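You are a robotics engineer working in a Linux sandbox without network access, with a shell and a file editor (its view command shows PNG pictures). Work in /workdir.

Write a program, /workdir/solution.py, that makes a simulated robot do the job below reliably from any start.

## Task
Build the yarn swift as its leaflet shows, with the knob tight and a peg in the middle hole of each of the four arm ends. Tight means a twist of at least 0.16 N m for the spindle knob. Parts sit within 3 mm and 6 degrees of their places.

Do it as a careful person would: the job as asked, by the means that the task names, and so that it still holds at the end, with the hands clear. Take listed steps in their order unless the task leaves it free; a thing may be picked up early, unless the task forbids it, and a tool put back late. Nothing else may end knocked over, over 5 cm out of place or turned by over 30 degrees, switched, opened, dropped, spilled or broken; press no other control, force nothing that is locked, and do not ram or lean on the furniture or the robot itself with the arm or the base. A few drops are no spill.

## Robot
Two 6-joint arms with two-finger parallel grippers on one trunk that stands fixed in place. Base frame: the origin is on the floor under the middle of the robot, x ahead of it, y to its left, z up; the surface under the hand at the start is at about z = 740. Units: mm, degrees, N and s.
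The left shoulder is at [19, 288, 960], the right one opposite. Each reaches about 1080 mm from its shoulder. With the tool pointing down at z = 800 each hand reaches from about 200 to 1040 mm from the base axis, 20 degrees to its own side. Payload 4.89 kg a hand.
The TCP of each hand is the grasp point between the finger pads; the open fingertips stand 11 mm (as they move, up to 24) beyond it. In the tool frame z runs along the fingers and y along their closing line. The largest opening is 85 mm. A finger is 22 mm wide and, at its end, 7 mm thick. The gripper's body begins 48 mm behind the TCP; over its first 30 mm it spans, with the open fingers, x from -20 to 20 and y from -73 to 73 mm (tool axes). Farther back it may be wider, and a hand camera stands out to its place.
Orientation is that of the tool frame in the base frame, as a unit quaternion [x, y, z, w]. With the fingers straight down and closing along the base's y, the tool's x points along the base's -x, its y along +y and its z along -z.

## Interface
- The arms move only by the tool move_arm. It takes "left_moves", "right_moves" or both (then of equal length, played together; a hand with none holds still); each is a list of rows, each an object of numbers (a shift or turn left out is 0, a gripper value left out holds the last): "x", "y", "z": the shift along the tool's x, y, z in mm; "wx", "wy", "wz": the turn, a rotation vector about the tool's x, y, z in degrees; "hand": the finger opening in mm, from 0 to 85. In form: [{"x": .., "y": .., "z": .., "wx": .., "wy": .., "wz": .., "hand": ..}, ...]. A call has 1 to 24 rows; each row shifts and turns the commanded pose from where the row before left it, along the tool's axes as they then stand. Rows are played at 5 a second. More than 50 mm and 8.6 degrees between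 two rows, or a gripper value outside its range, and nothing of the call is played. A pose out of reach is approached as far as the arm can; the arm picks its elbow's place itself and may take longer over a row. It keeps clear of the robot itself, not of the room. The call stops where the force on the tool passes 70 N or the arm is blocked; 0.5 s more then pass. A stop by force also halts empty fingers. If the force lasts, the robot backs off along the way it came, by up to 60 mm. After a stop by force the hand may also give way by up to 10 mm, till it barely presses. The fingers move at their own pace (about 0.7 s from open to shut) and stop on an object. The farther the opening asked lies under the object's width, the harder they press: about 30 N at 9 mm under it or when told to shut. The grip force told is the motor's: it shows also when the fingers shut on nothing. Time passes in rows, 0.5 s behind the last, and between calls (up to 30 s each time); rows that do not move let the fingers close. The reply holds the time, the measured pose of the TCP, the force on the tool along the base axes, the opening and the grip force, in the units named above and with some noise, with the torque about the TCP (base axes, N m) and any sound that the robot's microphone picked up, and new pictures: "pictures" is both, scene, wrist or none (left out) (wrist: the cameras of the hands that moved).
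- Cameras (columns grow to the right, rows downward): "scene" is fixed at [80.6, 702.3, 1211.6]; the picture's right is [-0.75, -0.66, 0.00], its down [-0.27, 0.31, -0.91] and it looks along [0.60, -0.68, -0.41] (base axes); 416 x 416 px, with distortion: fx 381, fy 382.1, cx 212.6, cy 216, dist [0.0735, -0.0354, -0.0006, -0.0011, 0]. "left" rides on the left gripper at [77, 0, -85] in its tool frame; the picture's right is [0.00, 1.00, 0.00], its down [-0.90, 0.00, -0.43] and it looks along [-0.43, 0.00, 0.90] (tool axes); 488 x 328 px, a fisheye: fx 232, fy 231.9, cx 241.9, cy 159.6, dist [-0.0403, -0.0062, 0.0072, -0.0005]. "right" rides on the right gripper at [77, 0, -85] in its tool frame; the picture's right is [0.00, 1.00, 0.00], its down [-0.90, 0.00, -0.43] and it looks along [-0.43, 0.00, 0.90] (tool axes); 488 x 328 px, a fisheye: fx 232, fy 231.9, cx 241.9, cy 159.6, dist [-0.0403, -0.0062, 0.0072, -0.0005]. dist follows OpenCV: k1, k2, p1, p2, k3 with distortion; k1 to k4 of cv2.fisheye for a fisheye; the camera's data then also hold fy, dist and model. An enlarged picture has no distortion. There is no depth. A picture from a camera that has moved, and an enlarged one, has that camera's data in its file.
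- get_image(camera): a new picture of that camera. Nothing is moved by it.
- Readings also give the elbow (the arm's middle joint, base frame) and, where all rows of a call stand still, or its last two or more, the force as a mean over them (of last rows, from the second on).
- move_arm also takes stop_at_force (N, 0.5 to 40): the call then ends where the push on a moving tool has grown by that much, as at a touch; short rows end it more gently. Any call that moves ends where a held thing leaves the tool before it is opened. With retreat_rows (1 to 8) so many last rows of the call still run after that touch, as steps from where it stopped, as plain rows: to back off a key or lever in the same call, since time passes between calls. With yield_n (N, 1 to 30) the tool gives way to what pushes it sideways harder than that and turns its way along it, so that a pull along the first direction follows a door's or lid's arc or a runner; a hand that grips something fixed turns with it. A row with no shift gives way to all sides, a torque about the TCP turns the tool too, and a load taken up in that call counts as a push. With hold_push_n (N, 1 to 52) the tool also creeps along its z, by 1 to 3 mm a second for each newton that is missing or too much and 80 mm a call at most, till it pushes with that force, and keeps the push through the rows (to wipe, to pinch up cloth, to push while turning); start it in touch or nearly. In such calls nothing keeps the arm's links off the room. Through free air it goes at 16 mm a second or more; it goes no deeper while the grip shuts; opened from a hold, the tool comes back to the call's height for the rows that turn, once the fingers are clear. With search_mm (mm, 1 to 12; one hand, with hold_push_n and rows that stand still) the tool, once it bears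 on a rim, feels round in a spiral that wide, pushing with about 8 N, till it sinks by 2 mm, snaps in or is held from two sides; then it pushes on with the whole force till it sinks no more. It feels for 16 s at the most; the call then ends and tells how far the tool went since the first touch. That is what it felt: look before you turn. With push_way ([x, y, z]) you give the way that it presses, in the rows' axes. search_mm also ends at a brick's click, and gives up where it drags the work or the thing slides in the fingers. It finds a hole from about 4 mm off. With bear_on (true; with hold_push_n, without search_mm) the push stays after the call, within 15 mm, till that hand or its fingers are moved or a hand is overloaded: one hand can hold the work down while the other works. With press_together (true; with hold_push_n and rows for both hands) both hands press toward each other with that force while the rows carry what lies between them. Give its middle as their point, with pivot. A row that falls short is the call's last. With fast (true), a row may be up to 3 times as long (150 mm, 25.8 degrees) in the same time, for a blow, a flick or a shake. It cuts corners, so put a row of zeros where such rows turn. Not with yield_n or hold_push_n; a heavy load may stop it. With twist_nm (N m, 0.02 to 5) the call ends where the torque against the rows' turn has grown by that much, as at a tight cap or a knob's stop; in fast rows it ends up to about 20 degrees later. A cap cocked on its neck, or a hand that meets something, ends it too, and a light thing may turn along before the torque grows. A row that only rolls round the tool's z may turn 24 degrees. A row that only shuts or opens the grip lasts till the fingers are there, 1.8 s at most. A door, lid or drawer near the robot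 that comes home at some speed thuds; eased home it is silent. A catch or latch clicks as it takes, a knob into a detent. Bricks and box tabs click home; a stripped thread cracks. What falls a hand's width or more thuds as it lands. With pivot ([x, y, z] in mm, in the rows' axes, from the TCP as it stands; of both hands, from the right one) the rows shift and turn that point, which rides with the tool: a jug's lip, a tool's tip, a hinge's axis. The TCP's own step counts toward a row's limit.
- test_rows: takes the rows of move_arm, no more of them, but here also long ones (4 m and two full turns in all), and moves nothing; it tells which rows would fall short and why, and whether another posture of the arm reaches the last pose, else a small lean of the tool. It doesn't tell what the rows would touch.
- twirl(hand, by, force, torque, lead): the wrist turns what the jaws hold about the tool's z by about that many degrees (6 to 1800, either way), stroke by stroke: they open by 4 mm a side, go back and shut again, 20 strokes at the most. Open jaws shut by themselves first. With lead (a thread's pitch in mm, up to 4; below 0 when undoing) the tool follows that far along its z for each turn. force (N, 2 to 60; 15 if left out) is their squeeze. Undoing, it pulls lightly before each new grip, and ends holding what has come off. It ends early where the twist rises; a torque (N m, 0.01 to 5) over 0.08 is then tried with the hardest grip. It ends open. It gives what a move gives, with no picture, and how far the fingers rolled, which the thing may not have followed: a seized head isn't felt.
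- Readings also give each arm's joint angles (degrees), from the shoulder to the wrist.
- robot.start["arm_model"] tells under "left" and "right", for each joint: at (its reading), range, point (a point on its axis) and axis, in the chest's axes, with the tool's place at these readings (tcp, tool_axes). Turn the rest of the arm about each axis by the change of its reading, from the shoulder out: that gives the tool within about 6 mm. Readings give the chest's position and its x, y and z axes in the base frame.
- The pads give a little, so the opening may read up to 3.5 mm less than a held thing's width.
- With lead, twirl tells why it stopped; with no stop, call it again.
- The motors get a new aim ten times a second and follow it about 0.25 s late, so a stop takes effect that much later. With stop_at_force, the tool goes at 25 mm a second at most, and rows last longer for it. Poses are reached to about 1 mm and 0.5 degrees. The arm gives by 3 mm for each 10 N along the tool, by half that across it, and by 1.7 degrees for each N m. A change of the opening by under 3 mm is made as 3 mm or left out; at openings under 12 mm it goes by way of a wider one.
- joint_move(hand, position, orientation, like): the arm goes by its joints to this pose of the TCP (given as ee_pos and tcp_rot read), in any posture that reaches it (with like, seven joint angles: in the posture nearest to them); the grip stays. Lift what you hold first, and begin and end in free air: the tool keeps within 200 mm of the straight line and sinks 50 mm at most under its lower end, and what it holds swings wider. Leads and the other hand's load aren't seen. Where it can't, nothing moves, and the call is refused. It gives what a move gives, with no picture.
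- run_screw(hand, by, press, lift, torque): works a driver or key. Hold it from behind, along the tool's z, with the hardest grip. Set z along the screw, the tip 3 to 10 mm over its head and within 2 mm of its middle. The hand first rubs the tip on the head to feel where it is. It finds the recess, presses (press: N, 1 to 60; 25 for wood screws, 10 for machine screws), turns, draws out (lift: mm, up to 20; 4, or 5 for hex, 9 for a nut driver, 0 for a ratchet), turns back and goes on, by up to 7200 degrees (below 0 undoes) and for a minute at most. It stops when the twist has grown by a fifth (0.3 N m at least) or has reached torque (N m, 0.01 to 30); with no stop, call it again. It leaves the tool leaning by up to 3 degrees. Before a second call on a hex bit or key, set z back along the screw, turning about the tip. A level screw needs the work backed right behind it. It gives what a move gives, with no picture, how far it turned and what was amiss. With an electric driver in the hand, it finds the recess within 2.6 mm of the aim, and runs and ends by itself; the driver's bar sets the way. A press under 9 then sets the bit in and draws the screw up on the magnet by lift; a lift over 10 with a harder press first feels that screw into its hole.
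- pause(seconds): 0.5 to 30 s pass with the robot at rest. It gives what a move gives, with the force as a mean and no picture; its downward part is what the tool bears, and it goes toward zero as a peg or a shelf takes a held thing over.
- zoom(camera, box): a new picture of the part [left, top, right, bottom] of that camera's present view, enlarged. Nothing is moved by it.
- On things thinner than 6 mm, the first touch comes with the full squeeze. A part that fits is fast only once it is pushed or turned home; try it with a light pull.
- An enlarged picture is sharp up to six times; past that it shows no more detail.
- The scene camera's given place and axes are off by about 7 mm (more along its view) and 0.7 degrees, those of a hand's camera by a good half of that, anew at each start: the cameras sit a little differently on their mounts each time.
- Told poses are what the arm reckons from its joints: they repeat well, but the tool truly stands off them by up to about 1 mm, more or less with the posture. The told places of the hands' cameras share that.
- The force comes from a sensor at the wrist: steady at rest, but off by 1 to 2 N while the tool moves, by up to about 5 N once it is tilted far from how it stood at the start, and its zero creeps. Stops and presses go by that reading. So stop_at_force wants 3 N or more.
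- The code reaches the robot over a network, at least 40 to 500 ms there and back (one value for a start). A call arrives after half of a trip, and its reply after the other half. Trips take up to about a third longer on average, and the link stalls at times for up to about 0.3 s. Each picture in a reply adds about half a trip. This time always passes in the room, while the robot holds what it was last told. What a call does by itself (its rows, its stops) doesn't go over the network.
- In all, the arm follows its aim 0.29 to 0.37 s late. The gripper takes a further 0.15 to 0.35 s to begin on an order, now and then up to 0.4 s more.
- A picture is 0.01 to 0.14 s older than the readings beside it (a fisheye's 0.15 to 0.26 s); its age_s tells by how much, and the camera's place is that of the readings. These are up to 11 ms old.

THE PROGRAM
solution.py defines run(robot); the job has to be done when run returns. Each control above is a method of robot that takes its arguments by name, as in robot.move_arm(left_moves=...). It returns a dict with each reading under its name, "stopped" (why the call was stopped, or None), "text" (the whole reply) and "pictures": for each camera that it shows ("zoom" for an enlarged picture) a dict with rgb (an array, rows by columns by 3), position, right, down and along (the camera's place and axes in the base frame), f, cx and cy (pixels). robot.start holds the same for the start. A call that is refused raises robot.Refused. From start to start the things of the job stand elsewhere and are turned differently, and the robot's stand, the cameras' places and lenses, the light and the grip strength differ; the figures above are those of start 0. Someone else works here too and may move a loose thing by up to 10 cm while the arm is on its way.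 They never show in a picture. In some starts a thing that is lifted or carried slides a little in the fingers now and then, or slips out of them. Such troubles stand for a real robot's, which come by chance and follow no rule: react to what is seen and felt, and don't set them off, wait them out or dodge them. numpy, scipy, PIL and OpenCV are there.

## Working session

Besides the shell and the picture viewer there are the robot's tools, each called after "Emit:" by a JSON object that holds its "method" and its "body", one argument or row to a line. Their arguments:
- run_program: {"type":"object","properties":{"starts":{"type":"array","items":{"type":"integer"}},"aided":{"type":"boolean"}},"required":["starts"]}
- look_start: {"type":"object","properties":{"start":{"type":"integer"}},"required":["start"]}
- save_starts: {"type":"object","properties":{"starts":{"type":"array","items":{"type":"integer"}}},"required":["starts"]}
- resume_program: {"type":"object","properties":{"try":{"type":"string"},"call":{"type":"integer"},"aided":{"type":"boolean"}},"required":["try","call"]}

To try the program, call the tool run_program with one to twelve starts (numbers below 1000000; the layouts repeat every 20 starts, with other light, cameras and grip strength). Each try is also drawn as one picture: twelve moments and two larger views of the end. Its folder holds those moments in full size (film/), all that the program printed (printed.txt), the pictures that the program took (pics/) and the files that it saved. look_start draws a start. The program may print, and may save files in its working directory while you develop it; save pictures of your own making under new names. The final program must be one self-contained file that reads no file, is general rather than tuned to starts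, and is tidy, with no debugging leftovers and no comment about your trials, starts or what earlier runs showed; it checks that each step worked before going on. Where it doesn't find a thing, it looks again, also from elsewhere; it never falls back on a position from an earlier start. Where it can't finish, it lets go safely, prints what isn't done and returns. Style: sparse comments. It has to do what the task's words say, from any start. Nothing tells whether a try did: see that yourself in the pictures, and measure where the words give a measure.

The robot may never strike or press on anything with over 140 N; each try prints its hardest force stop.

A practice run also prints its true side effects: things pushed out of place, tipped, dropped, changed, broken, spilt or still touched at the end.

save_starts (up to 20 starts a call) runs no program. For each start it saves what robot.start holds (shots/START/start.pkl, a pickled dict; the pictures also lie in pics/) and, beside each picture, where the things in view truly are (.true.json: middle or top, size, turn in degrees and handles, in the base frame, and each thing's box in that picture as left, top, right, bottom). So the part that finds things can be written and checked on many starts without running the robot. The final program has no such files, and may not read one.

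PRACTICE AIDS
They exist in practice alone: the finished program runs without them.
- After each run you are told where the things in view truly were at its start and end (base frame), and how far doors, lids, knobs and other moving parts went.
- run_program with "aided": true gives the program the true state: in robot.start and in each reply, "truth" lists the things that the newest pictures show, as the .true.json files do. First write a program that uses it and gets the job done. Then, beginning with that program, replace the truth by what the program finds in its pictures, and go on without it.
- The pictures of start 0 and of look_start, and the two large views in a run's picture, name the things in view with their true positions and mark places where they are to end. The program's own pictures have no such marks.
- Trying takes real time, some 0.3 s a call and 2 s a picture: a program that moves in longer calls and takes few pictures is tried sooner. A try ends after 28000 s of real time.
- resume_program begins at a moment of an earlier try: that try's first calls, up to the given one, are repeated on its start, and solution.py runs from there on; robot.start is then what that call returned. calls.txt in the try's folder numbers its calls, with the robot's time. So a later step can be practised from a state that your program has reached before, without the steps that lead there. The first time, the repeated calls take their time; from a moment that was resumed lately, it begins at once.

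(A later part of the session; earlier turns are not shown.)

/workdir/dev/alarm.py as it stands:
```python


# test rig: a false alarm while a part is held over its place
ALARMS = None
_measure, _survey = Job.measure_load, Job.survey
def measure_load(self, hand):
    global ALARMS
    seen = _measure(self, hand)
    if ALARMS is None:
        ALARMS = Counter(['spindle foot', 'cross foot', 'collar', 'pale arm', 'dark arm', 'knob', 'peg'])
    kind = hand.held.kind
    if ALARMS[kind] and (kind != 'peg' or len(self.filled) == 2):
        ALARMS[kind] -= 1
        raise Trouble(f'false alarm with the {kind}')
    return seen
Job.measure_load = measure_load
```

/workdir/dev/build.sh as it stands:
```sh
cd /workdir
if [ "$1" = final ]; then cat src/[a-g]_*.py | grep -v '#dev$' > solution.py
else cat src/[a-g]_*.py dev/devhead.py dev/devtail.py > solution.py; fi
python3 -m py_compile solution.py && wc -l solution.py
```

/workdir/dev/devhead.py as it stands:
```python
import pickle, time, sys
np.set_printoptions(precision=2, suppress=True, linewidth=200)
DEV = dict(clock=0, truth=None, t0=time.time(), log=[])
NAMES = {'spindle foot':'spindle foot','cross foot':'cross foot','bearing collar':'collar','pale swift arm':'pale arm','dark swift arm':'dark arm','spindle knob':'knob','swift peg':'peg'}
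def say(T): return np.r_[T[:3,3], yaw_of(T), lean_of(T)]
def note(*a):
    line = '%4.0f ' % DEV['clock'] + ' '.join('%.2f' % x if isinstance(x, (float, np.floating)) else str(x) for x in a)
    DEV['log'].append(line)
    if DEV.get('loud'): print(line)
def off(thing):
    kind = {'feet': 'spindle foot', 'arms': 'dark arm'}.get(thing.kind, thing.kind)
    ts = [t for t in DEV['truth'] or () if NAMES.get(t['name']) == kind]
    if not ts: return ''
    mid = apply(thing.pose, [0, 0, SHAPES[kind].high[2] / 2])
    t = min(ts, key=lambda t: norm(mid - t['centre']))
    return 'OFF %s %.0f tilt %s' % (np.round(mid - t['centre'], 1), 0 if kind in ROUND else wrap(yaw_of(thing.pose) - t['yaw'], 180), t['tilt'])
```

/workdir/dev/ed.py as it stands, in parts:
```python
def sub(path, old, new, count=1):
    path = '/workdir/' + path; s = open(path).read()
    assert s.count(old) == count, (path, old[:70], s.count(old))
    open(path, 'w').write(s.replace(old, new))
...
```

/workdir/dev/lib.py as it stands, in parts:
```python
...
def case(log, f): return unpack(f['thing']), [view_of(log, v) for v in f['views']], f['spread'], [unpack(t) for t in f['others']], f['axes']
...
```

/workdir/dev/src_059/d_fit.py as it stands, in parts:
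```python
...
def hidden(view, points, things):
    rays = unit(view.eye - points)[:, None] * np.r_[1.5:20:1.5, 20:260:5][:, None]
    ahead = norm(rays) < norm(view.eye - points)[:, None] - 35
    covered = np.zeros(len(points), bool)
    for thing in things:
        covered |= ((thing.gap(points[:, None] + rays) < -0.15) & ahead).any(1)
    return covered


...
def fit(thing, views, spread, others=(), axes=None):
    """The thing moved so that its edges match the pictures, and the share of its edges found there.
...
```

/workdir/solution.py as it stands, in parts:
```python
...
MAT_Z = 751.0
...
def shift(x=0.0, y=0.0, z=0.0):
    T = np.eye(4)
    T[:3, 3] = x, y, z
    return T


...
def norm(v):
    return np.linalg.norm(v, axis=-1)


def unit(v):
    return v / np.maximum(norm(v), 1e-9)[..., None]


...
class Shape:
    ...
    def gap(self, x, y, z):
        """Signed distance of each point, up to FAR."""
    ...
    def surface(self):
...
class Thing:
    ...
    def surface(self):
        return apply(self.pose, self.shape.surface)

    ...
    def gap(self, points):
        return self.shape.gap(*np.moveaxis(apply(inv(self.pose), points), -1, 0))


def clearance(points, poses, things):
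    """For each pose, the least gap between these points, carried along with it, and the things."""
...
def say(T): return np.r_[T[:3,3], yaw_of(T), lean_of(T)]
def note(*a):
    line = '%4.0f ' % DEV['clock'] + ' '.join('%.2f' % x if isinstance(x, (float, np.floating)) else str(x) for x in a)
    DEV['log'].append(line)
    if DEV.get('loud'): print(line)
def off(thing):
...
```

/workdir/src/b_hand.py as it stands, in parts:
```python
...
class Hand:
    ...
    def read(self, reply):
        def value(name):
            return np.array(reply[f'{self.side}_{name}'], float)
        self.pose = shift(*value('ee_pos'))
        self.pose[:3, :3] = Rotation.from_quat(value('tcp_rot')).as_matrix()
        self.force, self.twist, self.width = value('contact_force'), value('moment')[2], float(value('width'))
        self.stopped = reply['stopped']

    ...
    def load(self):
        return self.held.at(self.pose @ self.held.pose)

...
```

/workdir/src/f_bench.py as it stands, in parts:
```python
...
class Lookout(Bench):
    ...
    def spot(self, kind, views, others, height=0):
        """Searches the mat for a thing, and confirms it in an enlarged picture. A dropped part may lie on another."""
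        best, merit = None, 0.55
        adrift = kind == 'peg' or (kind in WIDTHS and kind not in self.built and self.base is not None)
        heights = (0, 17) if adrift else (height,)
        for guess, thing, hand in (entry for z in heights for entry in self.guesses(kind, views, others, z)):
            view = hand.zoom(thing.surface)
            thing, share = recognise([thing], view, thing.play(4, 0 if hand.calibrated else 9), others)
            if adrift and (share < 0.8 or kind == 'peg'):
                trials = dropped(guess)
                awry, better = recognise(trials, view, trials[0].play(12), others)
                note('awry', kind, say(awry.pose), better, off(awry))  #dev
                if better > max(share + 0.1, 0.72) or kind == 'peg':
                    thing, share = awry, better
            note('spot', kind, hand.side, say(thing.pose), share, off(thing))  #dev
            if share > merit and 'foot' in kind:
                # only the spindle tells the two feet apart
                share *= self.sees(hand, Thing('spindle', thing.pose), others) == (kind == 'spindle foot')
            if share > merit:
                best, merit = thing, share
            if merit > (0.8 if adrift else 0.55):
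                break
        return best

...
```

Emit:
{"method": "run_program", "body": {
  "starts": [163,166,160,161,164,165,152,155,157,158],
  "aided": true
}}

```text
start 163: the program ran to its end; ended at 1388 s after 933 calls; force stops 0; side effects: none; picture: runs/061_start163/film.png
truly, at the start (base frame, mm): spindle foot middle [747.0, -21.0, 790.0], turned 65.0 degrees; cross foot middle [747.0, 302.0, 760.0], turned 86.0 degrees; bearing collar middle [609.0, 251.0, 766.0], turned -84.0 degrees; pale swift arm middle [513.0, 192.0, 759.0], turned -90.0 degrees; dark swift arm middle [562.0, -2.0, 759.0], turned -91.0 degrees; swift peg middle [668.0, -273.0, 810.0], turned -90.0 degrees; swift peg middle [668.0, -333.0, 810.0], turned -90.0 degrees; swift peg middle [728.0, -273.0, 810.0], turned -90.0 degrees; swift peg middle [728.0, -333.0, 810.0], turned -90.0 degrees; spindle knob middle [639.0, -147.0, 764.0], turned 119.0 degrees; swift board middle [648.0, 2.0, 753.0], turned -90.0 degrees; swift leaflet middle [968.0, 153.0, 873.0], turned -90.0 degrees; yellow baby jumper middle [972.0, -259.0, 769.0], its own corners (two of the hem, then the upper outer ends) [[931.0, -188.0, 746.0], [1038.0, -369.0, 749.0], [1023.0, -229.0, 748.0], [1015.0, -231.0, 745.0]], the middle of its top edge [1009.0, -202.0, 759.0], 21% lying open; finishing basket middle [975.0, -275.0, 780.0], turned -90.0 degrees
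truly, at the end (base frame, mm): spindle foot middle [633.0, 57.0, 790.0], turned 130.0 degrees; cross foot middle [633.0, 57.0, 760.0], turned 40.0 degrees; bearing collar middle [633.0, 57.0, 784.0], turned -124.0 degrees; pale swift arm middle [633.0, 57.0, 807.0], turned -49.0 degrees; dark swift arm middle [633.0, 57.0, 807.0], turned 41.0 degrees; swift peg middle [741.0, 151.0, 859.0], turned 86.0 degrees; swift peg middle [539.0, 164.0, 859.0], turned 87.0 degrees; swift peg middle [526.0, -38.0, 859.0], turned -64.0 degrees; swift peg middle [727.0, -51.0, 859.0], turned 145.0 degrees; spindle knob middle [633.0, 57.0, 830.0], turned 135.0 degrees
Mishap: the dark arm slipped out of the fingers
Mishap: false alarm with the spindle foot
Mishap: the cross foot is not where it should be
Mishap: false alarm with the cross foot
Mishap: the collar is not where it should be
Mishap: false alarm with the collar
Mishap: the pale arm slipped out of the fingers
Mishap: false alarm with the pale arm
Mishap: false alarm with the dark arm
Mishap: the dark arm slipped out of the fingers
Mishap: false alarm with the knob
Mishap: false alarm with the peg
The swift is built.
clock 1388 real 2093

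start 166: the program ran to its end; ended at 1109 s after 801 calls; force stops 0; side effects: none; picture: runs/061_start166/film.png
truly, at the start (base frame, mm): spindle foot middle [721.0, 81.0, 790.0], turned -130.0 degrees; cross foot middle [699.0, 395.0, 760.0], turned -154.0 degrees; bearing collar middle [712.0, 261.0, 766.0], turned -55.0 degrees; pale swift arm middle [525.0, 250.0, 759.0], turned -90.0 degrees; dark swift arm middle [586.0, -135.0, 759.0], turned -90.0 degrees; swift peg middle [680.0, -215.0, 810.0], turned -90.0 degrees; swift peg middle [680.0, -275.0, 810.0], turned -90.0 degrees; swift peg middle [740.0, -215.0, 810.0], turned -90.0 degrees; swift peg middle [740.0, -275.0, 810.0], turned -90.0 degrees; spindle knob middle [636.0, -125.0, 764.0], turned -98.0 degrees; swift board middle [660.0, 60.0, 753.0], turned -90.0 degrees
truly, at the end (base frame, mm): spindle foot middle [643.0, 26.0, 790.0], turned -54.0 degrees; cross foot middle [643.0, 26.0, 760.0], turned 37.0 degrees; bearing collar middle [643.0, 26.0, 784.0], turned -84.0 degrees; pale swift arm middle [643.0, 26.0, 807.0], turned 127.0 degrees; dark swift arm middle [643.0, 26.0, 807.0], turned 37.0 degrees; swift peg middle [758.0, 112.0, 859.0], turned 82.0 degrees; swift peg middle [557.0, 141.0, 859.0], turned 67.0 degrees; swift peg middle [530.0, -59.0, 859.0], turned -68.0 degrees; swift peg middle [729.0, -88.0, 859.0], turned 137.0 degrees; spindle knob middle [643.0, 26.0, 830.0], turned -82.0 degrees
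Mishap: false alarm with the dark arm
Mishap: false alarm with the spindle foot
Mishap: false alarm with the cross foot
Mishap: false alarm with the collar
Mishap: false alarm with the pale arm
Mishap: false alarm with the knob
Mishap: false alarm with the peg
The swift is built.
clock 1108 real 1715

start 160: the program ran to its end; ended at 1220 s after 813 calls; force stops 0; side effects: none; picture: runs/061_start160/film.png
truly, at the start (base frame, mm): spindle foot middle [786.0, 3.0, 790.0], turned 80.0 degrees; cross foot middle [677.0, 274.0, 760.0], turned 92.0 degrees; bearing collar middle [597.0, 314.0, 766.0], turned 39.0 degrees; pale swift arm middle [526.0, 248.0, 759.0], turned -89.0 degrees; dark swift arm middle [595.0, -135.0, 759.0], turned -89.0 degrees; swift peg middle [691.0, -213.0, 810.0], turned -89.0 degrees; swift peg middle [692.0, -273.0, 810.0], turned -89.0 degrees; swift peg middle [751.0, -212.0, 810.0], turned -89.0 degrees; swift peg middle [752.0, -272.0, 810.0], turned -89.0 degrees; spindle knob middle [667.0, -95.0, 764.0], turned -16.0 degrees; swift board middle [665.0, 61.0, 753.0], turned -89.0 degrees; swift leaflet middle [981.0, 194.0, 873.0], turned -89.0 degrees; yellow baby jumper middle [972.0, -209.0, 769.0], its own corners (two of the hem, then the upper outer ends) [[931.0, -138.0, 746.0], [1038.0, -319.0, 749.0], [1023.0, -179.0, 748.0], [1015.0, -181.0, 745.0]], the middle of its top edge [1009.0, -152.0, 759.0], 21% lying open; finishing basket middle [975.0, -225.0, 780.0], turned -90.0 degrees
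truly, at the end (base frame, mm): spindle foot middle [648.0, 61.0, 790.0], turned 135.0 degrees; cross foot middle [648.0, 61.0, 760.0], turned -135.0 degrees; bearing collar middle [648.0, 61.0, 784.0], turned 29.0 degrees; pale swift arm middle [648.0, 62.0, 807.0], turned 134.0 degrees; dark swift arm middle [648.0, 61.0, 807.0], turned 44.0 degrees; swift peg middle [751.0, 160.0, 859.0], turned 88.0 degrees; swift peg middle [548.0, 165.0, 859.0], turned 74.0 degrees; swift peg middle [545.0, -37.0, 859.0], turned -61.0 degrees; swift peg middle [746.0, -42.0, 859.0], turned 118.0 degrees; spindle knob middle [648.0, 61.0, 830.0], turned 5.0 degrees
Mishap: false alarm with the dark arm
Mishap: false alarm with the spindle foot
Mishap: false alarm with the cross foot
Mishap: the collar is not where it should be
Mishap: false alarm with the collar
Mishap: false alarm with the pale arm
Mishap: false alarm with the knob
Mishap: false alarm with the peg
The swift is built.
clock 1220 real 1900

start 161: the program ran to its end; ended at 1040 s after 836 calls; force stops 0; side effects: none; picture: runs/061_start161/film.png
truly, at the start (base frame, mm): spindle foot middle [887.0, -127.0, 790.0], turned 89.0 degrees; cross foot middle [851.0, 211.0, 760.0], turned -86.0 degrees; bearing collar middle [732.0, 283.0, 766.0], turned -125.0 degrees; pale swift arm middle [625.0, 200.0, 759.0], turned -90.0 degrees; dark swift arm middle [683.0, -185.0, 759.0], turned -90.0 degrees; swift peg middle [776.0, -266.0, 810.0], turned -90.0 degrees; swift peg middle [776.0, -326.0, 810.0], turned -90.0 degrees; swift peg middle [836.0, -267.0, 810.0], turned -90.0 degrees; swift peg middle [836.0, -327.0, 810.0], turned -90.0 degrees; spindle knob middle [748.0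, -137.0, 764.0], turned 74.0 degrees; swift board middle [759.0, 9.0, 753.0], turned -90.0 degrees
truly, at the end (base frame, mm): spindle foot middle [726.0, 49.0, 790.0], turned 127.0 degrees; cross foot middle [727.0, 49.0, 760.0], turned -143.0 degrees; bearing collar middle [727.0, 49.0, 784.0], turned -137.0 degrees; pale swift arm middle [727.0, 50.0, 807.0], turned 126.0 degrees; dark swift arm middle [727.0, 50.0, 807.0], turned 36.0 degrees; swift peg middle [843.0, 133.0, 859.0], turned 80.0 degrees; swift peg middle [809.0, -67.0, 859.0], turned 80.0 degrees; swift peg middle [611.0, -34.0, 859.0], turned -70.0 degrees; swift peg middle [643.0, 166.0, 859.0], turned 127.0 degrees; spindle knob middle [726.0, 49.0, 830.0], turned 107.0 degrees
Mishap: false alarm with the spindle foot
Mishap: false alarm with the cross foot
Mishap: the collar is not where it should be
Mishap: false alarm with the collar
Mishap: false alarm with the pale arm
Mishap: false alarm with the dark arm
Mishap: false alarm with the knob
Mishap: false alarm with the peg
The swift is built.
clock 1040 real 1678

start 164: the program ran to its end; ended at 1365 s after 874 calls; force stops 0; side effects: none; picture: runs/061_start164/film.png
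truly, at the start (base frame, mm): spindle foot middle [883.0, 69.0, 790.0], turned -77.0 degrees; cross foot middle [791.0, 358.0, 760.0], turned -93.0 degrees; bearing collar middle [894.0, 313.0, 766.0], turned -43.0 degrees; pale swift arm middle [634.0, 254.0, 759.0], turned -91.0 degrees; dark swift arm middle [691.0, -132.0, 759.0], turned -91.0 degrees; swift peg middle [784.0, -213.0, 810.0], turned -91.0 degrees; swift peg middle [783.0, -273.0, 810.0], turned -91.0 degrees; swift peg middle [844.0, -214.0, 810.0], turned -91.0 degrees; swift peg middle [843.0, -274.0, 810.0], turned -91.0 degrees; spindle knob middle [748.0, -118.0, 764.0], turned 88.0 degrees
truly, at the end (base frame, mm): spindle foot middle [739.0, 27.0, 790.0], turned -59.0 degrees; cross foot middle [739.0, 26.0, 760.0], turned -149.0 degrees; bearing collar middle [739.0, 27.0, 784.0], turned -79.0 degrees; pale swift arm middle [739.0, 27.0, 807.0], turned 122.0 degrees; dark swift arm middle [739.0, 27.0, 807.0], turned -148.0 degrees; swift peg middle [861.0, 102.0, 859.0], turned 76.0 degrees; swift peg middle [663.0, 148.0, 859.0], turned 62.0 degrees; swift peg middle [618.0, -48.0, 859.0], turned -73.0 degrees; swift peg middle [814.0, -96.0, 859.0], turned 121.0 degrees; spindle knob middle [739.0, 27.0, 830.0], turned 97.0 degrees
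Mishap: false alarm with the dark arm
Mishap: false alarm with the spindle foot
Mishap: the cross foot is not where it should be
Mishap: false alarm with the cross foot
Mishap: false alarm with the collar
Mishap: false alarm with the pale arm
Mishap: false alarm with the knob
Mishap: false alarm with the peg
The swift is built.
clock 1365 real 2106

start 165: the program ran to its end; ended at 1135 s after 881 calls; force stops 0; side effects: none; picture: runs/061_start165/film.png
truly, at the start (base frame, mm): spindle foot middle [670.0, 237.0, 790.0], turned 5.0 degrees; cross foot middle [645.0, 415.0, 760.0], turned -90.0 degrees; bearing collar middle [583.0, 481.0, 766.0], turned 72.0 degrees; pale swift arm middle [475.0, 350.0, 759.0], turned -90.0 degrees; dark swift arm middle [536.0, -35.0, 759.0], turned -90.0 degrees; swift peg middle [630.0, -115.0, 810.0], turned -90.0 degrees; swift peg middle [630.0, -175.0, 810.0], turned -90.0 degrees; swift peg middle [690.0, -115.0, 810.0], turned -90.0 degrees; swift peg middle [690.0, -175.0, 810.0], turned -90.0 degrees; spindle knob middle [590.0, -33.0, 764.0], turned -35.0 degrees; swift board middle [610.0, 160.0, 753.0], turned -90.0 degrees; yellow baby jumper middle [922.0, -109.0, 769.0], its own corners (two of the hem, then the upper outer ends) [[881.0, -38.0, 746.0], [988.0, -220.0, 749.0], [973.0, -80.0, 748.0], [965.0, -81.0, 745.0]], the middle of its top edge [959.0, -52.0, 759.0], 21% lying open; finishing basket middle [925.0, -125.0, 780.0], turned -90.0 degrees; swift leaflet middle [925.0, 264.0, 873.0], turned -92.0 degrees
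truly, at the end (base frame, mm): spindle foot middle [594.0, 140.0, 790.0], turned -40.0 degrees; cross foot middle [594.0, 141.0, 760.0], turned 50.0 degrees; bearing collar middle [594.0, 140.0, 784.0], turned 29.0 degrees; pale swift arm middle [594.0, 140.0, 807.0], turned 142.0 degrees; dark swift arm middle [594.0, 140.0, 807.0], turned -128.0 degrees; swift peg middle [505.0, 28.0, 859.0], turned -83.0 degrees; swift peg middle [482.0, 228.0, 859.0], turned -83.0 degrees; swift peg middle [706.0, 52.0, 859.0], turned -84.0 degrees; swift peg middle [682.0, 252.0, 859.0], turned -53.0 degrees; spindle knob middle [594.0, 140.0, 830.0], turned -18.0 degrees
Mishap: false alarm with the dark arm
Mishap: false alarm with the spindle foot
Mishap: false alarm with the cross foot
Mishap: the cross foot slipped out of the fingers
Mishap: the cross foot is not where it should be
Mishap: false alarm with the collar
Mishap: false alarm with the pale arm
Mishap: the knob is not where it should be
Mishap: the knob is not where it should be
Mishap: false alarm with the knob
Mishap: false alarm with the peg
The swift is built.
clock 1135 real 1778

start 152: the program ran to its end; ended at 1132 s after 877 calls; force stops 0; side effects: none; picture: runs/061_start152/film.png
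truly, at the start (base frame, mm): spindle foot middle [798.0, 50.0, 790.0], turned -45.0 degrees; cross foot middle [801.0, 348.0, 760.0], turned -75.0 degrees; bearing collar middle [707.0, 336.0, 766.0], turned -59.0 degrees; pale swift arm middle [613.0, 240.0, 759.0], turned -90.0 degrees; dark swift arm middle [675.0, -145.0, 759.0], turned -90.0 degrees; swift peg middle [769.0, -225.0, 810.0], turned -90.0 degrees; swift peg middle [769.0, -285.0, 810.0], turned -90.0 degrees; swift peg middle [829.0, -225.0, 810.0], turned -90.0 degrees; swift peg middle [829.0, -285.0, 810.0], turned -90.0 degrees; spindle knob middle [724.0, -97.0, 764.0], turned -166.0 degrees; swift board middle [748.0, 50.0, 753.0], turned -90.0 degrees
truly, at the end (base frame, mm): spindle foot middle [719.0, 59.0, 790.0], turned -55.0 degrees; cross foot middle [719.0, 59.0, 760.0], turned -145.0 degrees; bearing collar middle [719.0, 59.0, 784.0], turned -98.0 degrees; pale swift arm middle [719.0, 59.0, 807.0], turned -55.0 degrees; dark swift arm middle [719.0, 59.0, 807.0], turned -145.0 degrees; swift peg middle [836.0, 140.0, 859.0], turned 80.0 degrees; swift peg middle [638.0, 177.0, 859.0], turned 80.0 degrees; swift peg middle [601.0, -22.0, 859.0], turned -70.0 degrees; swift peg middle [799.0, -59.0, 859.0], turned 139.0 degrees; spindle knob middle [719.0, 59.0, 830.0], turned -119.0 degrees
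Mishap: false alarm with the spindle foot
Mishap: the cross foot slipped out of the fingers
Mishap: false alarm with the cross foot
Mishap: the collar is not where it should be
Mishap: false alarm with the collar
Mishap: false alarm with the pale arm
Mishap: false alarm with the dark arm
Mishap: the dark arm slipped out of the fingers
Mishap: false alarm with the knob
Mishap: false alarm with the peg
The swift is built.
clock 1132 real 1757

start 155: the program ran to its end; ended at 1330 s after 860 calls; force stops 0; side effects: none; picture: runs/061_start155/film.png
truly, at the start (base frame, mm): spindle foot middle [755.0, 170.0, 790.0], turned -43.0 degrees; cross foot middle [731.0, 424.0, 760.0], turned -88.0 degrees; bearing collar middle [652.0, 366.0, 766.0], turned 103.0 degrees; pale swift arm middle [564.0, 353.0, 759.0], turned -88.0 degrees; dark swift arm middle [638.0, -29.0, 759.0], turned -88.0 degrees; swift peg middle [735.0, -106.0, 810.0], turned -88.0 degrees; swift peg middle [737.0, -166.0, 810.0], turned -88.0 degrees; swift peg middle [795.0, -104.0, 810.0], turned -88.0 degrees; swift peg middle [797.0, -164.0, 810.0], turned -88.0 degrees; spindle knob middle [717.0, -32.0, 764.0], turned -88.0 degrees; swift board middle [705.0, 168.0, 753.0], turned -88.0 degrees
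truly, at the end (base frame, mm): spindle foot middle [674.0, 125.0, 790.0], turned -54.0 degrees; cross foot middle [674.0, 125.0, 760.0], turned -144.0 degrees; bearing collar middle [674.0, 125.0, 784.0], turned 52.0 degrees; pale swift arm middle [674.0, 125.0, 807.0], turned -53.0 degrees; dark swift arm middle [674.0, 125.0, 807.0], turned -143.0 degrees; swift peg middle [788.0, 211.0, 859.0], turned 82.0 degrees; swift peg middle [587.0, 240.0, 859.0], turned 68.0 degrees; swift peg middle [561.0, 40.0, 859.0], turned -68.0 degrees; swift peg middle [760.0, 11.0, 859.0], turned 139.0 degrees; spindle knob middle [674.0, 125.0, 830.0], turned -78.0 degrees
Mishap: false alarm with the spindle foot
Mishap: false alarm with the dark arm
Mishap: false alarm with the cross foot
Mishap: the collar is not where it should be
Mishap: false alarm with the collar
Mishap: false alarm with the pale arm
Mishap: false alarm with the knob
Mishap: false alarm with the peg
The swift is built.
clock 1329 real 2004

start 157: the program ran to its end; ended at 1120 s after 865 calls; force stops 0; side effects: none; picture: runs/061_start157/film.png
truly, at the start (base frame, mm): spindle foot middle [774.0, -12.0, 790.0], turned 101.0 degrees; cross foot middle [770.0, 269.0, 760.0], turned 110.0 degrees; bearing collar middle [634.0, 315.0, 766.0], turned -177.0 degrees; pale swift arm middle [514.0, 198.0, 759.0], turned -90.0 degrees; dark swift arm middle [578.0, -186.0, 759.0], turned -90.0 degrees; swift peg middle [672.0, -266.0, 810.0], turned -90.0 degrees; swift peg middle [673.0, -326.0, 810.0], turned -90.0 degrees; swift peg middle [732.0, -265.0, 810.0], turned -90.0 degrees; swift peg middle [733.0, -325.0, 810.0], turned -90.0 degrees; spindle knob middle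 [657.0, -191.0, 764.0], turned -90.0 degrees; swift board middle [650.0, 9.0, 753.0], turned -90.0 degrees
truly, at the end (base frame, mm): spindle foot middle [633.0, 135.0, 790.0], turned 128.0 degrees; cross foot middle [633.0, 135.0, 760.0], turned -142.0 degrees; bearing collar middle [633.0, 135.0, 784.0], turned 112.0 degrees; pale swift arm middle [633.0, 136.0, 807.0], turned -51.0 degrees; dark swift arm middle [633.0, 136.0, 807.0], turned 39.0 degrees; swift peg middle [744.0, 226.0, 859.0], turned 84.0 degrees; swift peg middle [542.0, 246.0, 859.0], turned 85.0 degrees; swift peg middle [522.0, 45.0, 859.0], turned -50.0 degrees; swift peg middle [723.0, 25.0, 859.0], turned 144.0 degrees; spindle knob middle [633.0, 135.0, 830.0], turned -88.0 degrees
Mishap: false alarm with the spindle foot
Mishap: not found: peg
Mishap: false alarm with the cross foot
Mishap: the collar is not where it should be
Mishap: false alarm with the collar
Mishap: false alarm with the pale arm
Mishap: false alarm with the dark arm
Mishap: false alarm with the knob
Mishap: false alarm with the peg
The swift is built.
clock 1120 real 1697

start 158: the program ran to its end; ended at 1286 s after 925 calls; force stops 0; side effects: none; picture: runs/061_start158/film.png
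truly, at the start (base frame, mm): spindle foot middle [724.0, 83.0, 790.0], turned -120.0 degrees; cross foot middle [690.0, 365.0, 760.0], turned -91.0 degrees; bearing collar middle [758.0, 366.0, 766.0], turned 41.0 degrees; pale swift arm middle [518.0, 304.0, 759.0], turned -91.0 degrees; dark swift arm middle [570.0, -82.0, 759.0], turned -91.0 degrees; swift peg middle [663.0, -164.0, 810.0], turned -91.0 degrees; swift peg middle [661.0, -224.0, 810.0], turned -91.0 degrees; swift peg middle [723.0, -166.0, 810.0], turned -91.0 degrees; swift peg middle [721.0, -226.0, 810.0], turned -91.0 degrees; spindle knob middle [661.0, -106.0, 764.0], turned -81.0 degrees; swift board middle [649.0, 111.0, 753.0], turned -91.0 degrees
truly, at the end (base frame, mm): spindle foot middle [630.0, 93.0, 790.0], turned -58.0 degrees; cross foot middle [630.0, 93.0, 760.0], turned -148.0 degrees; bearing collar middle [630.0, 93.0, 784.0], turned 13.0 degrees; pale swift arm middle [630.0, 92.0, 807.0], turned -57.0 degrees; dark swift arm middle [630.0, 92.0, 807.0], turned 33.0 degrees; swift peg middle [510.0, 14.0, 859.0], turned -101.0 degrees; swift peg middle [709.0, -27.0, 859.0], turned -115.0 degrees; swift peg middle [749.0, 171.0, 859.0], turned -59.0 degrees; swift peg middle [551.0, 212.0, 859.0], turned -57.0 degrees; spindle knob middle [630.0, 93.0, 830.0], turned -99.0 degrees
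Mishap: false alarm with the dark arm
Mishap: not found: peg
Mishap: false alarm with the spindle foot
Mishap: the cross foot is not where it should be
Mishap: false alarm with the cross foot
Mishap: false alarm with the collar
Mishap: false alarm with the pale arm
Mishap: false alarm with the knob
Mishap: false alarm with the peg
The swift is built.
clock 1285 real 2001
```

```bash
cd /workdir && for s in 163 160 161 152 155 157 164 158 165; do echo == $s; grep -B3 "TROUBLE.*not where" runs/061_start$s/notes.txt | grep -v "^--" | grep "see\|TROUBLE" | cut -c1-150; done
```

```text
== 163
 210 see cross foot [ 0.73  0.39 -0.   -0.07  0.  ] 1.00 OFF [-0.3 -0.6  0. ] -0 tilt 0
 214 see cross foot [-3.37  1.06 -0.   -0.08  0.  ] 0.05 OFF [-29.6  73.2  -0. ] -0 tilt 0
 214 TROUBLE the cross foot is not where it should be
 354 see collar [ 0.75 -9.62 -0.    0.    0.  ] 0.10 OFF [ -3.3 -32.4  17. ] 0 tilt 0
 354 TROUBLE the collar is not where it should be
== 160
 356 see collar [-1.71 -7.45  0.    0.    0.  ] 0.11 OFF [  0.6 -32.3  17. ] 0 tilt 0
 356 TROUBLE the collar is not where it should be
== 161
 213 see cross foot [-1.24  0.26  0.    0.13  0.  ] 1.00 OFF [-0.2  0.5  0. ] 0 tilt 0
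 218 see collar [-3.02  2.68  0.    0.    0.  ] 0.12 OFF [ -8.4 -23.1  17. ] 0 tilt 0
 218 TROUBLE the collar is not where it should be
== 152
 263 see collar [ 4.12 -2.66  0.    0.    0.  ] 0.08 OFF [  1.9 -26.1  17. ] 0 tilt 0
 263 TROUBLE the collar is not where it should be
== 155
 409 see collar [-2.64 -0.51  0.   -0.    0.  ] 0.06 OFF [ -5.1 -20.2  17. ] 0 tilt 0
 409 TROUBLE the collar is not where it should be
== 157
 292 see collar [-0.11 -0.54  0.   -0.    0.  ] 1.00 OFF [0.6 1.4 0. ] 0 tilt 0
 295 see collar [-2.32  1.14 -0.   -0.    0.  ] 0.12 OFF [-31.8 -51.5   0. ] 0 tilt 0
 295 TROUBLE the collar is not where it should be
== 164
 275 see spindle foot [-0.38  0.14 -0.    0.12  0.  ] 0.72 OFF [ 0.1  0.6 -0. ] 0 tilt 0
 281 see cross foot [ 9.79 -6.94 -2.31  0.64  1.25] 0.29 OFF [  1.  -12.2  13. ] -0 tilt 0
 281 TROUBLE the cross foot is not where it should be
== 158
 311 see spindle foot [ 0.15 -0.32 -0.   -0.48  0.  ] 0.73 OFF [-0.3  0.8 -0. ] 0 tilt 0
 315 see cross foot [ 3.56 -6.09 -6.57 -0.1   3.56] 0.34 OFF [ -1.1 -12.6  11.7] -0 tilt 0
 315 TROUBLE the cross foot is not where it should be
== 165
 288 see cross foot [ 0.65  0.71 -0.   -0.08  0.  ] 1.00 OFF [ 0.4 -0.8 -0. ] -0 tilt 0
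 291 see cross foot [-0.02  2.66  0.    0.23  0.  ] 0.06 OFF [-75.9  25.6  -0. ] 0 tilt 0
 291 TROUBLE the cross foot is not where it should be
 566 see knob [-3.03  3.97  0.    0.    0.  ] 0.33 OFF [-5.1  5.4 17. ] 0 tilt 0
 566 TROUBLE the knob is not where it should be
 589 see knob [-2.1   3.06  0.   -0.    0.  ] 0.49 OFF [-4.3  3.9 17. ] 0 tilt 0
 589 TROUBLE the knob is not where it should be
```

```bash
cd /workdir && for s in 157 158; do echo == $s; grep -B48 "TROUBLE not found" runs/061_start$s/notes.txt | grep -v "awry\|spot peg" | cut -c1-130 | tail -32; done
```

```text
== 157
 112 sees peg 0.55
 112 sees peg 0.14
 112 sees peg 0.84
 112 sees peg 0.07
 124 sees peg 0.00
 124 sees peg 0.72
 124 sees peg 0.57
 124 sees peg 0.89
 134 load spindle foot [-0.3   0.17 -4.03  0.05  0.25] 0.59 OFF [-0.1 -0.8 -0.6] -1 tilt 0
 134 load again [-0.31  0.26 -4.29  0.08  0.13] 0.61 OFF [ 0.2 -0.7 -0.8] -1 tilt 0
 138 put spindle foot [ 0.3   0.43 -0.68 -0.12  0.07] [-0.1 -0.2  0.3]
 141 see spindle foot [ 0.45 -0.73 -0.   -0.1   0.  ] 0.89 OFF [-0.1 -1.5 -0. ] -1 tilt 0
 141 TROUBLE not found: peg
== 158
 164 sees peg 0.37
 164 sees peg 0.70
 164 sees peg 0.21
 164 sees peg 0.37
 188 load dark arm [-0.03  0.25  0.88 -0.22  0.11] 0.68 OFF [-0.7  0.2 -0.2] 0 tilt 0
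 193 put dark arm [-0.26 -0.38 -0.17  0.03  0.28] [0.  0.7 0.4]
 196 see dark arm [ 0.52  0.1   0.   -0.05  0.  ] 0.94 OFF [-0.2  0.4  0. ] -0 tilt 0
 196 TROUBLE not found: peg
```

```bash
cd /workdir && for s in 163 160 161 152 155; do echo == $s; awk '/TROUBLE false alarm with the cross/{f=1} f&&/(spot|awry) collar/{print} /TROUBLE the collar/{exit}' runs/061_start$s/notes.txt | cut -c1-140; done; for s in 164 158; do echo == $s; awk '/TROUBLE false alarm with the spindle/{f=1} f&&/(spot|awry) cross/{print} /TROUBLE the cross/{exit}' runs/061_start$s/notes.txt | cut -c1-140; done;  echo == 165; awk '/TROUBLE false alarm with the pale/{f=1} f&&/(spot|awry|see) knob/{print} /TROUBLE false alarm with the knob/{exit}' runs/061_start165/notes.txt | cut -c1-140
```

```text
== 163
 268 awry collar [587.6  266.66 767.    -0.42  90.  ] 0.18 OFF [-6.4 15.6  1. ] 0 tilt 0
 268 spot collar left [607.42 264.6  751.    -0.     0.  ] 0.09 OFF [-1.6 13.6  0. ] 0 tilt 0
 268 awry collar [ 821.17 -338.73  767.   -139.72   90.  ] 0.32 OFF [ 215.8 -604.3    1. ] 0 tilt 0
 268 spot collar right [ 811.32 -354.78  751.     -0.      0.  ] 0.20 OFF [ 202.3 -605.8    0. ] 0 tilt 0
 268 awry collar [467.15 104.53 767.   179.98  90.  ] 0.56 OFF [-126.8 -146.5    1. ] 0 tilt 0
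 268 spot collar left [466.93 108.94 751.     0.     0.  ] 0.16 OFF [-142.1 -142.1    0. ] 0 tilt 0
 268 spot collar right [605.   228.23 768.     0.     0.  ] 0.86 OFF [ -4.  -22.8  17. ] 0 tilt 0
== 160
 273 awry collar [592.6  317.71 767.    -3.16  90.  ] 0.14 OFF [10.6  3.8  1. ] 0 tilt 0
 273 spot collar left [599.23 315.84 751.     1.     0.  ] 0.05 OFF [2.2 1.8 0. ] 0 tilt 0
 273 awry collar [ 574.2  -359.31  767.   -179.63   90.  ] 0.52 OFF [ -37.8 -673.2    1. ] 0 tilt 0
 273 spot collar right [ 559.81 -351.08  751.      1.      0.  ] 0.26 OFF [ -37.2 -665.1   -0. ] 0 tilt 0
 273 awry collar [ 801.8  -290.75  767.      0.09   90.  ] 0.29 OFF [ 219.8 -604.7    1. ] 0 tilt 0
 273 spot collar right [ 817.43 -281.04  751.      1.      0.  ] 0.25 OFF [ 220.4 -595.     0. ] 0 tilt 0
 273 spot collar right [599.14 289.15 768.     1.     0.  ] 0.90 OFF [  2.1 -24.8  17. ] 0 tilt 0
== 161
 186 awry collar [ 848.76 -389.31  767.   -122.67   90.  ] 0.24 OFF [ 108.4 -684.7    1. ] 0 tilt 0
 186 spot collar right [ 835.12 -400.36  751.     -1.      0.  ] 0.08 OFF [ 103.1 -683.4    0. ] 0 tilt 0
 186 awry collar [ 711.73  287.17  767.   -110.28   90.  ] 0.15 OFF [-5.3  4.3  1. ] 0 tilt 0
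 186 spot collar left [734.31 284.8  751.    -1.     0.  ] 0.04 OFF [2.3 1.8 0. ] 0 tilt 0
 186 awry collar [ 929.33 -339.83  767.     46.27   90.  ] 0.34 OFF [ 189.2 -635.5    1. ] 0 tilt 0
 186 spot collar right [ 917.57 -352.88  751.     -1.      0.  ] 0.10 OFF [ 185.6 -635.9    0. ] 0 tilt 0
 186 spot collar right [727.67 260.02 768.    -1.     0.  ] 0.81 OFF [ -4.3 -23.   17. ] 0 tilt 0
== 152
 199 awry collar [719.13 328.07 767.   -36.77  90.  ] 0.43 OFF [1.5 2.7 1. ] 0 tilt 0
 199 spot collar left [706.67 335.77 751.    -0.5    0.  ] 0.65 OFF [-0.3 -0.2  0. ] 0 tilt 0
 199 awry collar [ 919.56 -296.34  767.    -93.93   90.  ] 0.33 OFF [ 212.5 -647.3    1. ] 0 tilt 0
 199 spot collar right [ 912.13 -303.84  751.     -0.5     0.  ] 0.14 OFF [ 205.1 -639.8    0. ] 0 tilt 0
 199 awry collar [ 890.75  141.12  767.   -154.94   90.  ] 0.48 OFF [ 196.5 -187.     1. ] 0 tilt 0
 199 spot collar left [902.81 150.22 751.    -0.5    0.  ] 0.30 OFF [ 195.8 -185.8    0. ] 0 tilt 0
 199 awry collar [702.39 292.22 784.    90.01  90.  ] 0.55 OFF [ -3.  -28.9  18. ] 0 tilt 0
 199 spot collar right [704.07 308.93 768.    -0.5    0.  ] 0.77 OFF [ -2.9 -27.1  17. ] 0 tilt 0
 199 awry collar [597.62 339.96 784.   179.69  90.  ] 0.56 OFF [-94.4   3.9  18. ] 0 tilt 0
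 199 spot collar left [615.  342.5 768.   -0.5   0. ] 0.41 OFF [-92.    6.5  17. ] 0 tilt 0
 199 awry collar [628.42  68.12 784.   179.47  90.  ] 0.59 OFF [ -93.6 -267.7   18. ] 0 tilt 0
 199 spot collar left [614.83  75.27 768.    -0.5    0.  ] 0.30 OFF [ -92.2 -260.7   17. ] 0 tilt 0
== 155
 312 awry collar [638.54 369.16 767.    -3.46  90.  ] 0.00 OFF [1.5 2.3 1. ] 0 tilt 0
 312 spot collar left [650.77 368.79 751.     1.     0.  ] 0.00 OFF [-1.2  2.8  0. ] 0 tilt 0
 312 awry collar [875.07 316.83 767.    66.56  90.  ] 0.34 OFF [219.  -63.6   1. ] 0 tilt 0
 312 spot collar left [874.7  302.06 751.     1.     0.  ] 0.16 OFF [222.7 -63.9   0. ] 0 tilt 0
 312 awry collar [879.14 241.73 767.   -81.67  90.  ] 0.32 OFF [ 226.7 -109.3    1. ] 0 tilt 0
 312 spot collar left [875.57 246.64 751.     1.     0.  ] 0.18 OFF [ 223.6 -119.4    0. ] 0 tilt 0
 312 awry collar [ 633.76  342.79  784.   -102.41   90.  ] 0.65 OFF [ -3.4 -25.3  18. ] 0 tilt 0
 312 spot collar right [649.49 346.32 768.     1.     0.  ] 0.76 OFF [ -2.5 -19.7  17. ] 0 tilt 0
 312 awry collar [ 548.72  363.52  784.   -179.28   90.  ] 0.55 OFF [-88.3  -1.9  18. ] 0 tilt 0
 312 spot collar right [566.67 347.67 768.     1.     0.  ] 0.30 OFF [-85.3 -18.3  17. ] 0 tilt 0
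 312 awry collar [ 585.58  182.69  784.   -178.69   90.  ] 0.43 OFF [ -81.4 -183.7   18. ] 0 tilt 0
 312 spot collar left [571.46 189.28 768.     1.     0.  ] 0.30 OFF [ -80.5 -176.7   17. ] 0 tilt 0
== 164
 202 awry cross foot [629.23 186.53 762.28  89.56   6.04] 0.23 OFF [-161.9 -172.4   11.2] 3 tilt 0
 202 spot cross foot left [639.2  186.12 751.    89.48   0.  ] 0.33 OFF [-151.8 -171.9   -0. ] 2 tilt 0
 202 awry cross foot [787.91 359.61 762.28  86.02   3.44] 0.29 OFF [-3.3  2.1 11.3] -1 tilt 0
 202 spot cross foot left [791.55 358.97 751.    86.69   0.  ] 0.13 OFF [0.6 1.  0. ] -0 tilt 0
 202 awry cross foot [629.86 262.75 763.58  89.44   3.33] 0.32 OFF [-161.3  -94.7   12.6] 2 tilt 0
 202 spot cross foot left [629.79 263.72 751.    89.48   0.  ] 0.24 OFF [-161.2  -94.3   -0. ] 2 tilt 0
 202 awry cross foot [786.26 334.82 777.94  84.92   9.64] 0.44 OFF [ -5.9 -22.2  26.8] -2 tilt 0
 202 spot cross foot right [784.24 336.5  766.62  86.04   1.57] 0.79 OFF [ -6.7 -21.3  15.6] -1 tilt 0
 202 awry cross foot [626.14 176.5  783.68  88.45   9.79] 0.35 OFF [-164.9 -183.    32.5] 1 tilt 0
 202 spot cross foot left [626.59 179.58 768.46  89.48   0.37] 0.30 OFF [-164.5 -178.4   17.5] 2 tilt 0
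 202 awry cross foot [782.08 365.47 776.76  88.81   7.79] 0.51 OFF [-8.5  6.3 25.7] 2 tilt 0
 202 spot cross foot right [785.62 359.61 767.73  86.29   0.57] 0.37 OFF [-5.3  1.5 16.7] -1 tilt 0
== 158
 257 awry cross foot [685.82 366.66 761.43  90.45   5.08] 0.52 OFF [-4.3  0.9 10.4] 1 tilt 0
 257 spot cross foot left [688.88 365.8  751.    88.87   0.  ] 0.29 OFF [-1.1  0.8  0. ] -0 tilt 0
 257 awry cross foot [511.64 242.33 760.53  88.84   1.19] 0.33 OFF [-178.3 -122.5    9.5] -0 tilt 0
 257 spot cross foot left [511.51 235.56 751.    88.82   0.  ] 0.33 OFF [-178.5 -129.4    0. ] -0 tilt 0
 257 awry cross foot [686.23 392.28 762.29  89.92   3.69] 0.10 OFF [-4.  26.7 11.3] 1 tilt 0
 257 spot cross foot left [689.69 392.08 751.    88.7    0.  ] 0.10 OFF [-0.3 27.1  0. ] -0 tilt 0
 257 awry cross foot [679.51 341.89 775.18  88.56   0.79] 0.67 OFF [-10.6 -23.1  24.2] -0 tilt 0
 257 spot cross foot right [682.21 349.02 769.15  88.88   1.12] 0.67 OFF [ -7.9 -16.1  18.2] -0 tilt 0
 257 awry cross foot [680.55 359.65 774.8   86.74   5.5 ] 0.29 OFF [-9.7 -4.5 23.8] -2 tilt 0
 257 spot cross foot right [683.24 361.25 767.34  87.86   2.47] 0.48 OFF [-6.9 -3.4 16.3] -1 tilt 0
 257 awry cross foot [680.56 388.82 776.19  89.84   3.49] 0.16 OFF [-9.7 23.3 25.2] 1 tilt 0
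 257 spot cross foot right [683.55 395.31 768.56  88.63   1.08] 0.10 OFF [-6.6 30.3 17.6] -0 tilt 0
== 165
 465 awry knob [592.75 -18.39 767.    84.16  90.  ] 0.49 OFF [-0.4  2.   3. ] 0 tilt 0
 465 spot knob right [589.79 -32.66 751.    -0.5    0.  ] 0.70 OFF [-0.2  0.3 -0. ] 0 tilt 0
 465 awry knob [777.27 437.7  767.   158.47  90.  ] 0.50 OFF [175.2 475.6   3. ] 0 tilt 0
 465 spot knob left [757.26 451.02 751.    -0.5    0.  ] 0.14 OFF [167.3 484.    0. ] 0 tilt 0
 465 awry knob [566.45 140.67 767.   139.77  90.  ] 0.32 OFF [-13.6 165.4   3. ] 0 tilt 0
 465 spot knob right [576.14 131.92 751.    -0.5    0.  ] 0.35 OFF [-13.9 164.9  -0. ] 0 tilt 0
 465 awry knob [584.68 -17.03 784.   -87.84  90.  ] 0.46 OFF [-4.6  3.  20. ] 0 tilt 0
 465 spot knob right [585.53 -32.54 768.    -0.5    0.  ] 0.72 OFF [-4.5  0.5 17. ] 0 tilt 0
 465 awry knob [ 463.11 -264.83  784.     91.75   90.  ] 0.39 OFF [-126.1 -218.9   20. ] 0 tilt 0
 465 spot knob right [ 462.31 -243.65  768.     -0.5     0.  ] 0.25 OFF [-127.7 -210.7   17. ] 0 tilt 0
 465 awry knob [477.62  59.97 784.   -24.46  90.  ] 0.35 OFF [-125.3   94.3   20. ] 0 tilt 0
 465 spot knob right [466.34  87.37 768.    -0.5    0.  ] 0.33 OFF [-123.7  120.4   17. ] 0 tilt 0
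 566 see knob [-3.03  3.97  0.    0.    0.  ] 0.33 OFF [-5.1  5.4 17. ] 0 tilt 0
 574 awry knob [601.07 -40.1  767.   141.23  90.  ] 0.48 OFF [0.8 0.9 3. ] 0 tilt 0
 574 spot knob right [589.77 -32.87 751.    -0.     0.  ] 0.70 OFF [-0.2  0.1  0. ] 0 tilt 0
 574 awry knob [ 686.01 -208.56  767.     39.98   90.  ] 0.38 OFF [  85.5 -183.2    3. ] 0 tilt 0
 574 spot knob right [ 673.14 -217.34  751.      0.      0.  ] 0.50 OFF [  83.1 -184.3    0. ] 0 tilt 0
 574 awry knob [ 470.65 -221.74  767.   -166.9    90.  ] 0.22 OFF [-132.2 -190.6    3. ] 0 tilt 0
 574 spot knob right [ 457.41 -222.54  751.      0.      0.  ] 0.42 OFF [-132.6 -189.5    0. ] 0 tilt 0
 574 spot knob right [585.98 -32.8  768.    -0.     0.  ] 0.81 OFF [-4.   0.2 17. ] 0 tilt 0
 589 see knob [-2.1   3.06  0.   -0.    0.  ] 0.49 OFF [-4.3  3.9 17. ] 0 tilt 0
 598 awry knob [592.83 -48.3  767.    98.86  90.  ] 0.49 OFF [ 0.9 -2.4  3. ] 0 tilt 0
 598 spot knob right [590.11 -32.85 751.    -0.5    0.  ] 0.79 OFF [ 0.1  0.1 -0. ] 0 tilt 0
 598 awry knob [ 405.41 -112.62  767.    -32.42   90.  ] 0.50 OFF [-197.1  -76.1    3. ] 0 tilt 0
 598 spot knob left [ 390.58 -109.48  751.     -0.5     0.  ] 0.50 OFF [-199.4  -76.5   -0. ] 0 tilt 0
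 598 awry knob [ 763.48 -195.66  767.     63.81   90.  ] 0.40 OFF [ 165.5 -173.     3. ] 0 tilt 0
 598 spot knob right [ 753.78 -207.15  751.     -0.5     0.  ] 0.58 OFF [ 163.8 -174.1    0. ] 0 tilt 0
 598 awry knob [588.9  -49.51 784.   -65.95  90.  ] 0.46 OFF [-4.4 -3.9 20. ] 0 tilt 0
 598 spot knob right [586.32 -35.1  768.    -0.5    0.  ] 0.65 OFF [-3.7 -2.1 17. ] 0 tilt 0
 598 awry knob [411.19 -88.85 784.   -18.31  90.  ] 0.48 OFF [-191.4  -52.5   20. ] 0 tilt 0
 598 spot knob left [398.38 -84.74 768.    -0.5    0.  ] 0.48 OFF [-191.6  -51.7   17. ] 0 tilt 0
 598 awry knob [ 683.78 -192.47  784.   -107.32   90.  ] 0.28 OFF [  99.2 -147.7   20. ] 0 tilt 0
 598 spot knob right [ 678.06 -173.31  768.     -0.5     0.  ] 0.12 OFF [  88.1 -140.3   17. ] 0 tilt 0
 617 see knob [ 0.73 -0.21 -0.    0.    0.  ] 0.92 OFF [ 0.8 -0.3 -0. ] 0 tilt 0
 620 see knob [-0.28  0.08 -0.    0.    0.  ] 0.89 OFF [ 0.5 -0.1 -0. ] 0 tilt 0
```

```bash
cd /workdir && cat > /tmp/e.py <<'E'
exec(open('/workdir/dev/ed.py').read())
B, F, G, D = 'src/b_hand.py', 'src/f_bench.py', 'src/g_job.py', 'src/d_fit.py'
sub(D, '''    rays = unit(view.eye - points)[:, None] * np.r_[1.5:20:1.5, 20:260:5][:, None]
    ahead = norm(rays) < norm(view.eye - points)[:, None] - 35
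    covered = np.zeros(len(points), bool)
    for thing in things:
        covered |= ((thing.gap(points[:, None] + rays) < -0.15) & ahead).any(1)
''', '''    lengths = norm(view.eye - points)[:, None] - 35
    steps = np.r_[1.5:20:1.5, 20:lengths.max(initial=20):5]
    rays = points[:, None] + unit(view.eye - points)[:, None] * steps[:, None]
    covered = np.zeros(len(points), bool)
    for thing in things:
        covered |= ((thing.gap(rays) < -0.15) & (steps < lengths)).any(1)
''')
sub(F, '''            note('spot', kind, hand.side, say(thing.pose), share, off(thing))  #dev
''', '''            if adrift and thing.surface[:, 2].min() > MAT_Z + 5 and clearance(thing.surface, shift(), others) > 6:
                # nothing is known to bear it
                share *= 0.7
            note('spot', kind, hand.side, say(thing.pose), share, off(thing))  #dev
''')
E
python3 /tmp/e.py; sh dev/build.sh final; python3 dev/undef.py; awk 'length>120' solution.py
cat > /tmp/t.py <<'E'
exec(open('/workdir/dev/lib.py').read())
import time
t = Thing('collar', shift(600, 200, 768))
print(clearance(t.surface, shift(), [Thing('pale arm', shift(600, 200, 751))]), clearance(t.surface, shift(), [Thing('pale arm', shift(600, 300, 751))]))
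log = load('061_start163')
fs = [f for f in log['fits'] if f['clock'] > 50][::12]
t0 = time.time(); d = []
for f in fs:
    th, vs, sp, o, ax = case(log, f)
    r, s = fit(th, vs, sp, o, ax); d.append((s - f['share'], f['share'], f['thing'][0], f['clock']))
print(len(fs), time.time() - t0)
print([(round(a, 2), round(b, 2), k, round(c)) for a, b, k, c in d if abs(a) > .08 and max(b, a + b) > .5])
E
timeout 500 python3 /tmp/t.py
```

```text
1640 solution.py
undefined set()
attrs set()
unused {'run', '__init__', '_'}
1.0 30.0
82 3.9496588706970215
[(np.float64(0.31), np.float64(0.69), 'dark arm', 268), (np.float64(-0.18), np.float64(0.92), 'knob', 268)]
```

```bash
cd /workdir && sh dev/build.sh; cat dev/alarm.py >> solution.py; python3 -m py_compile solution.py
```

```text
1739 solution.py
```

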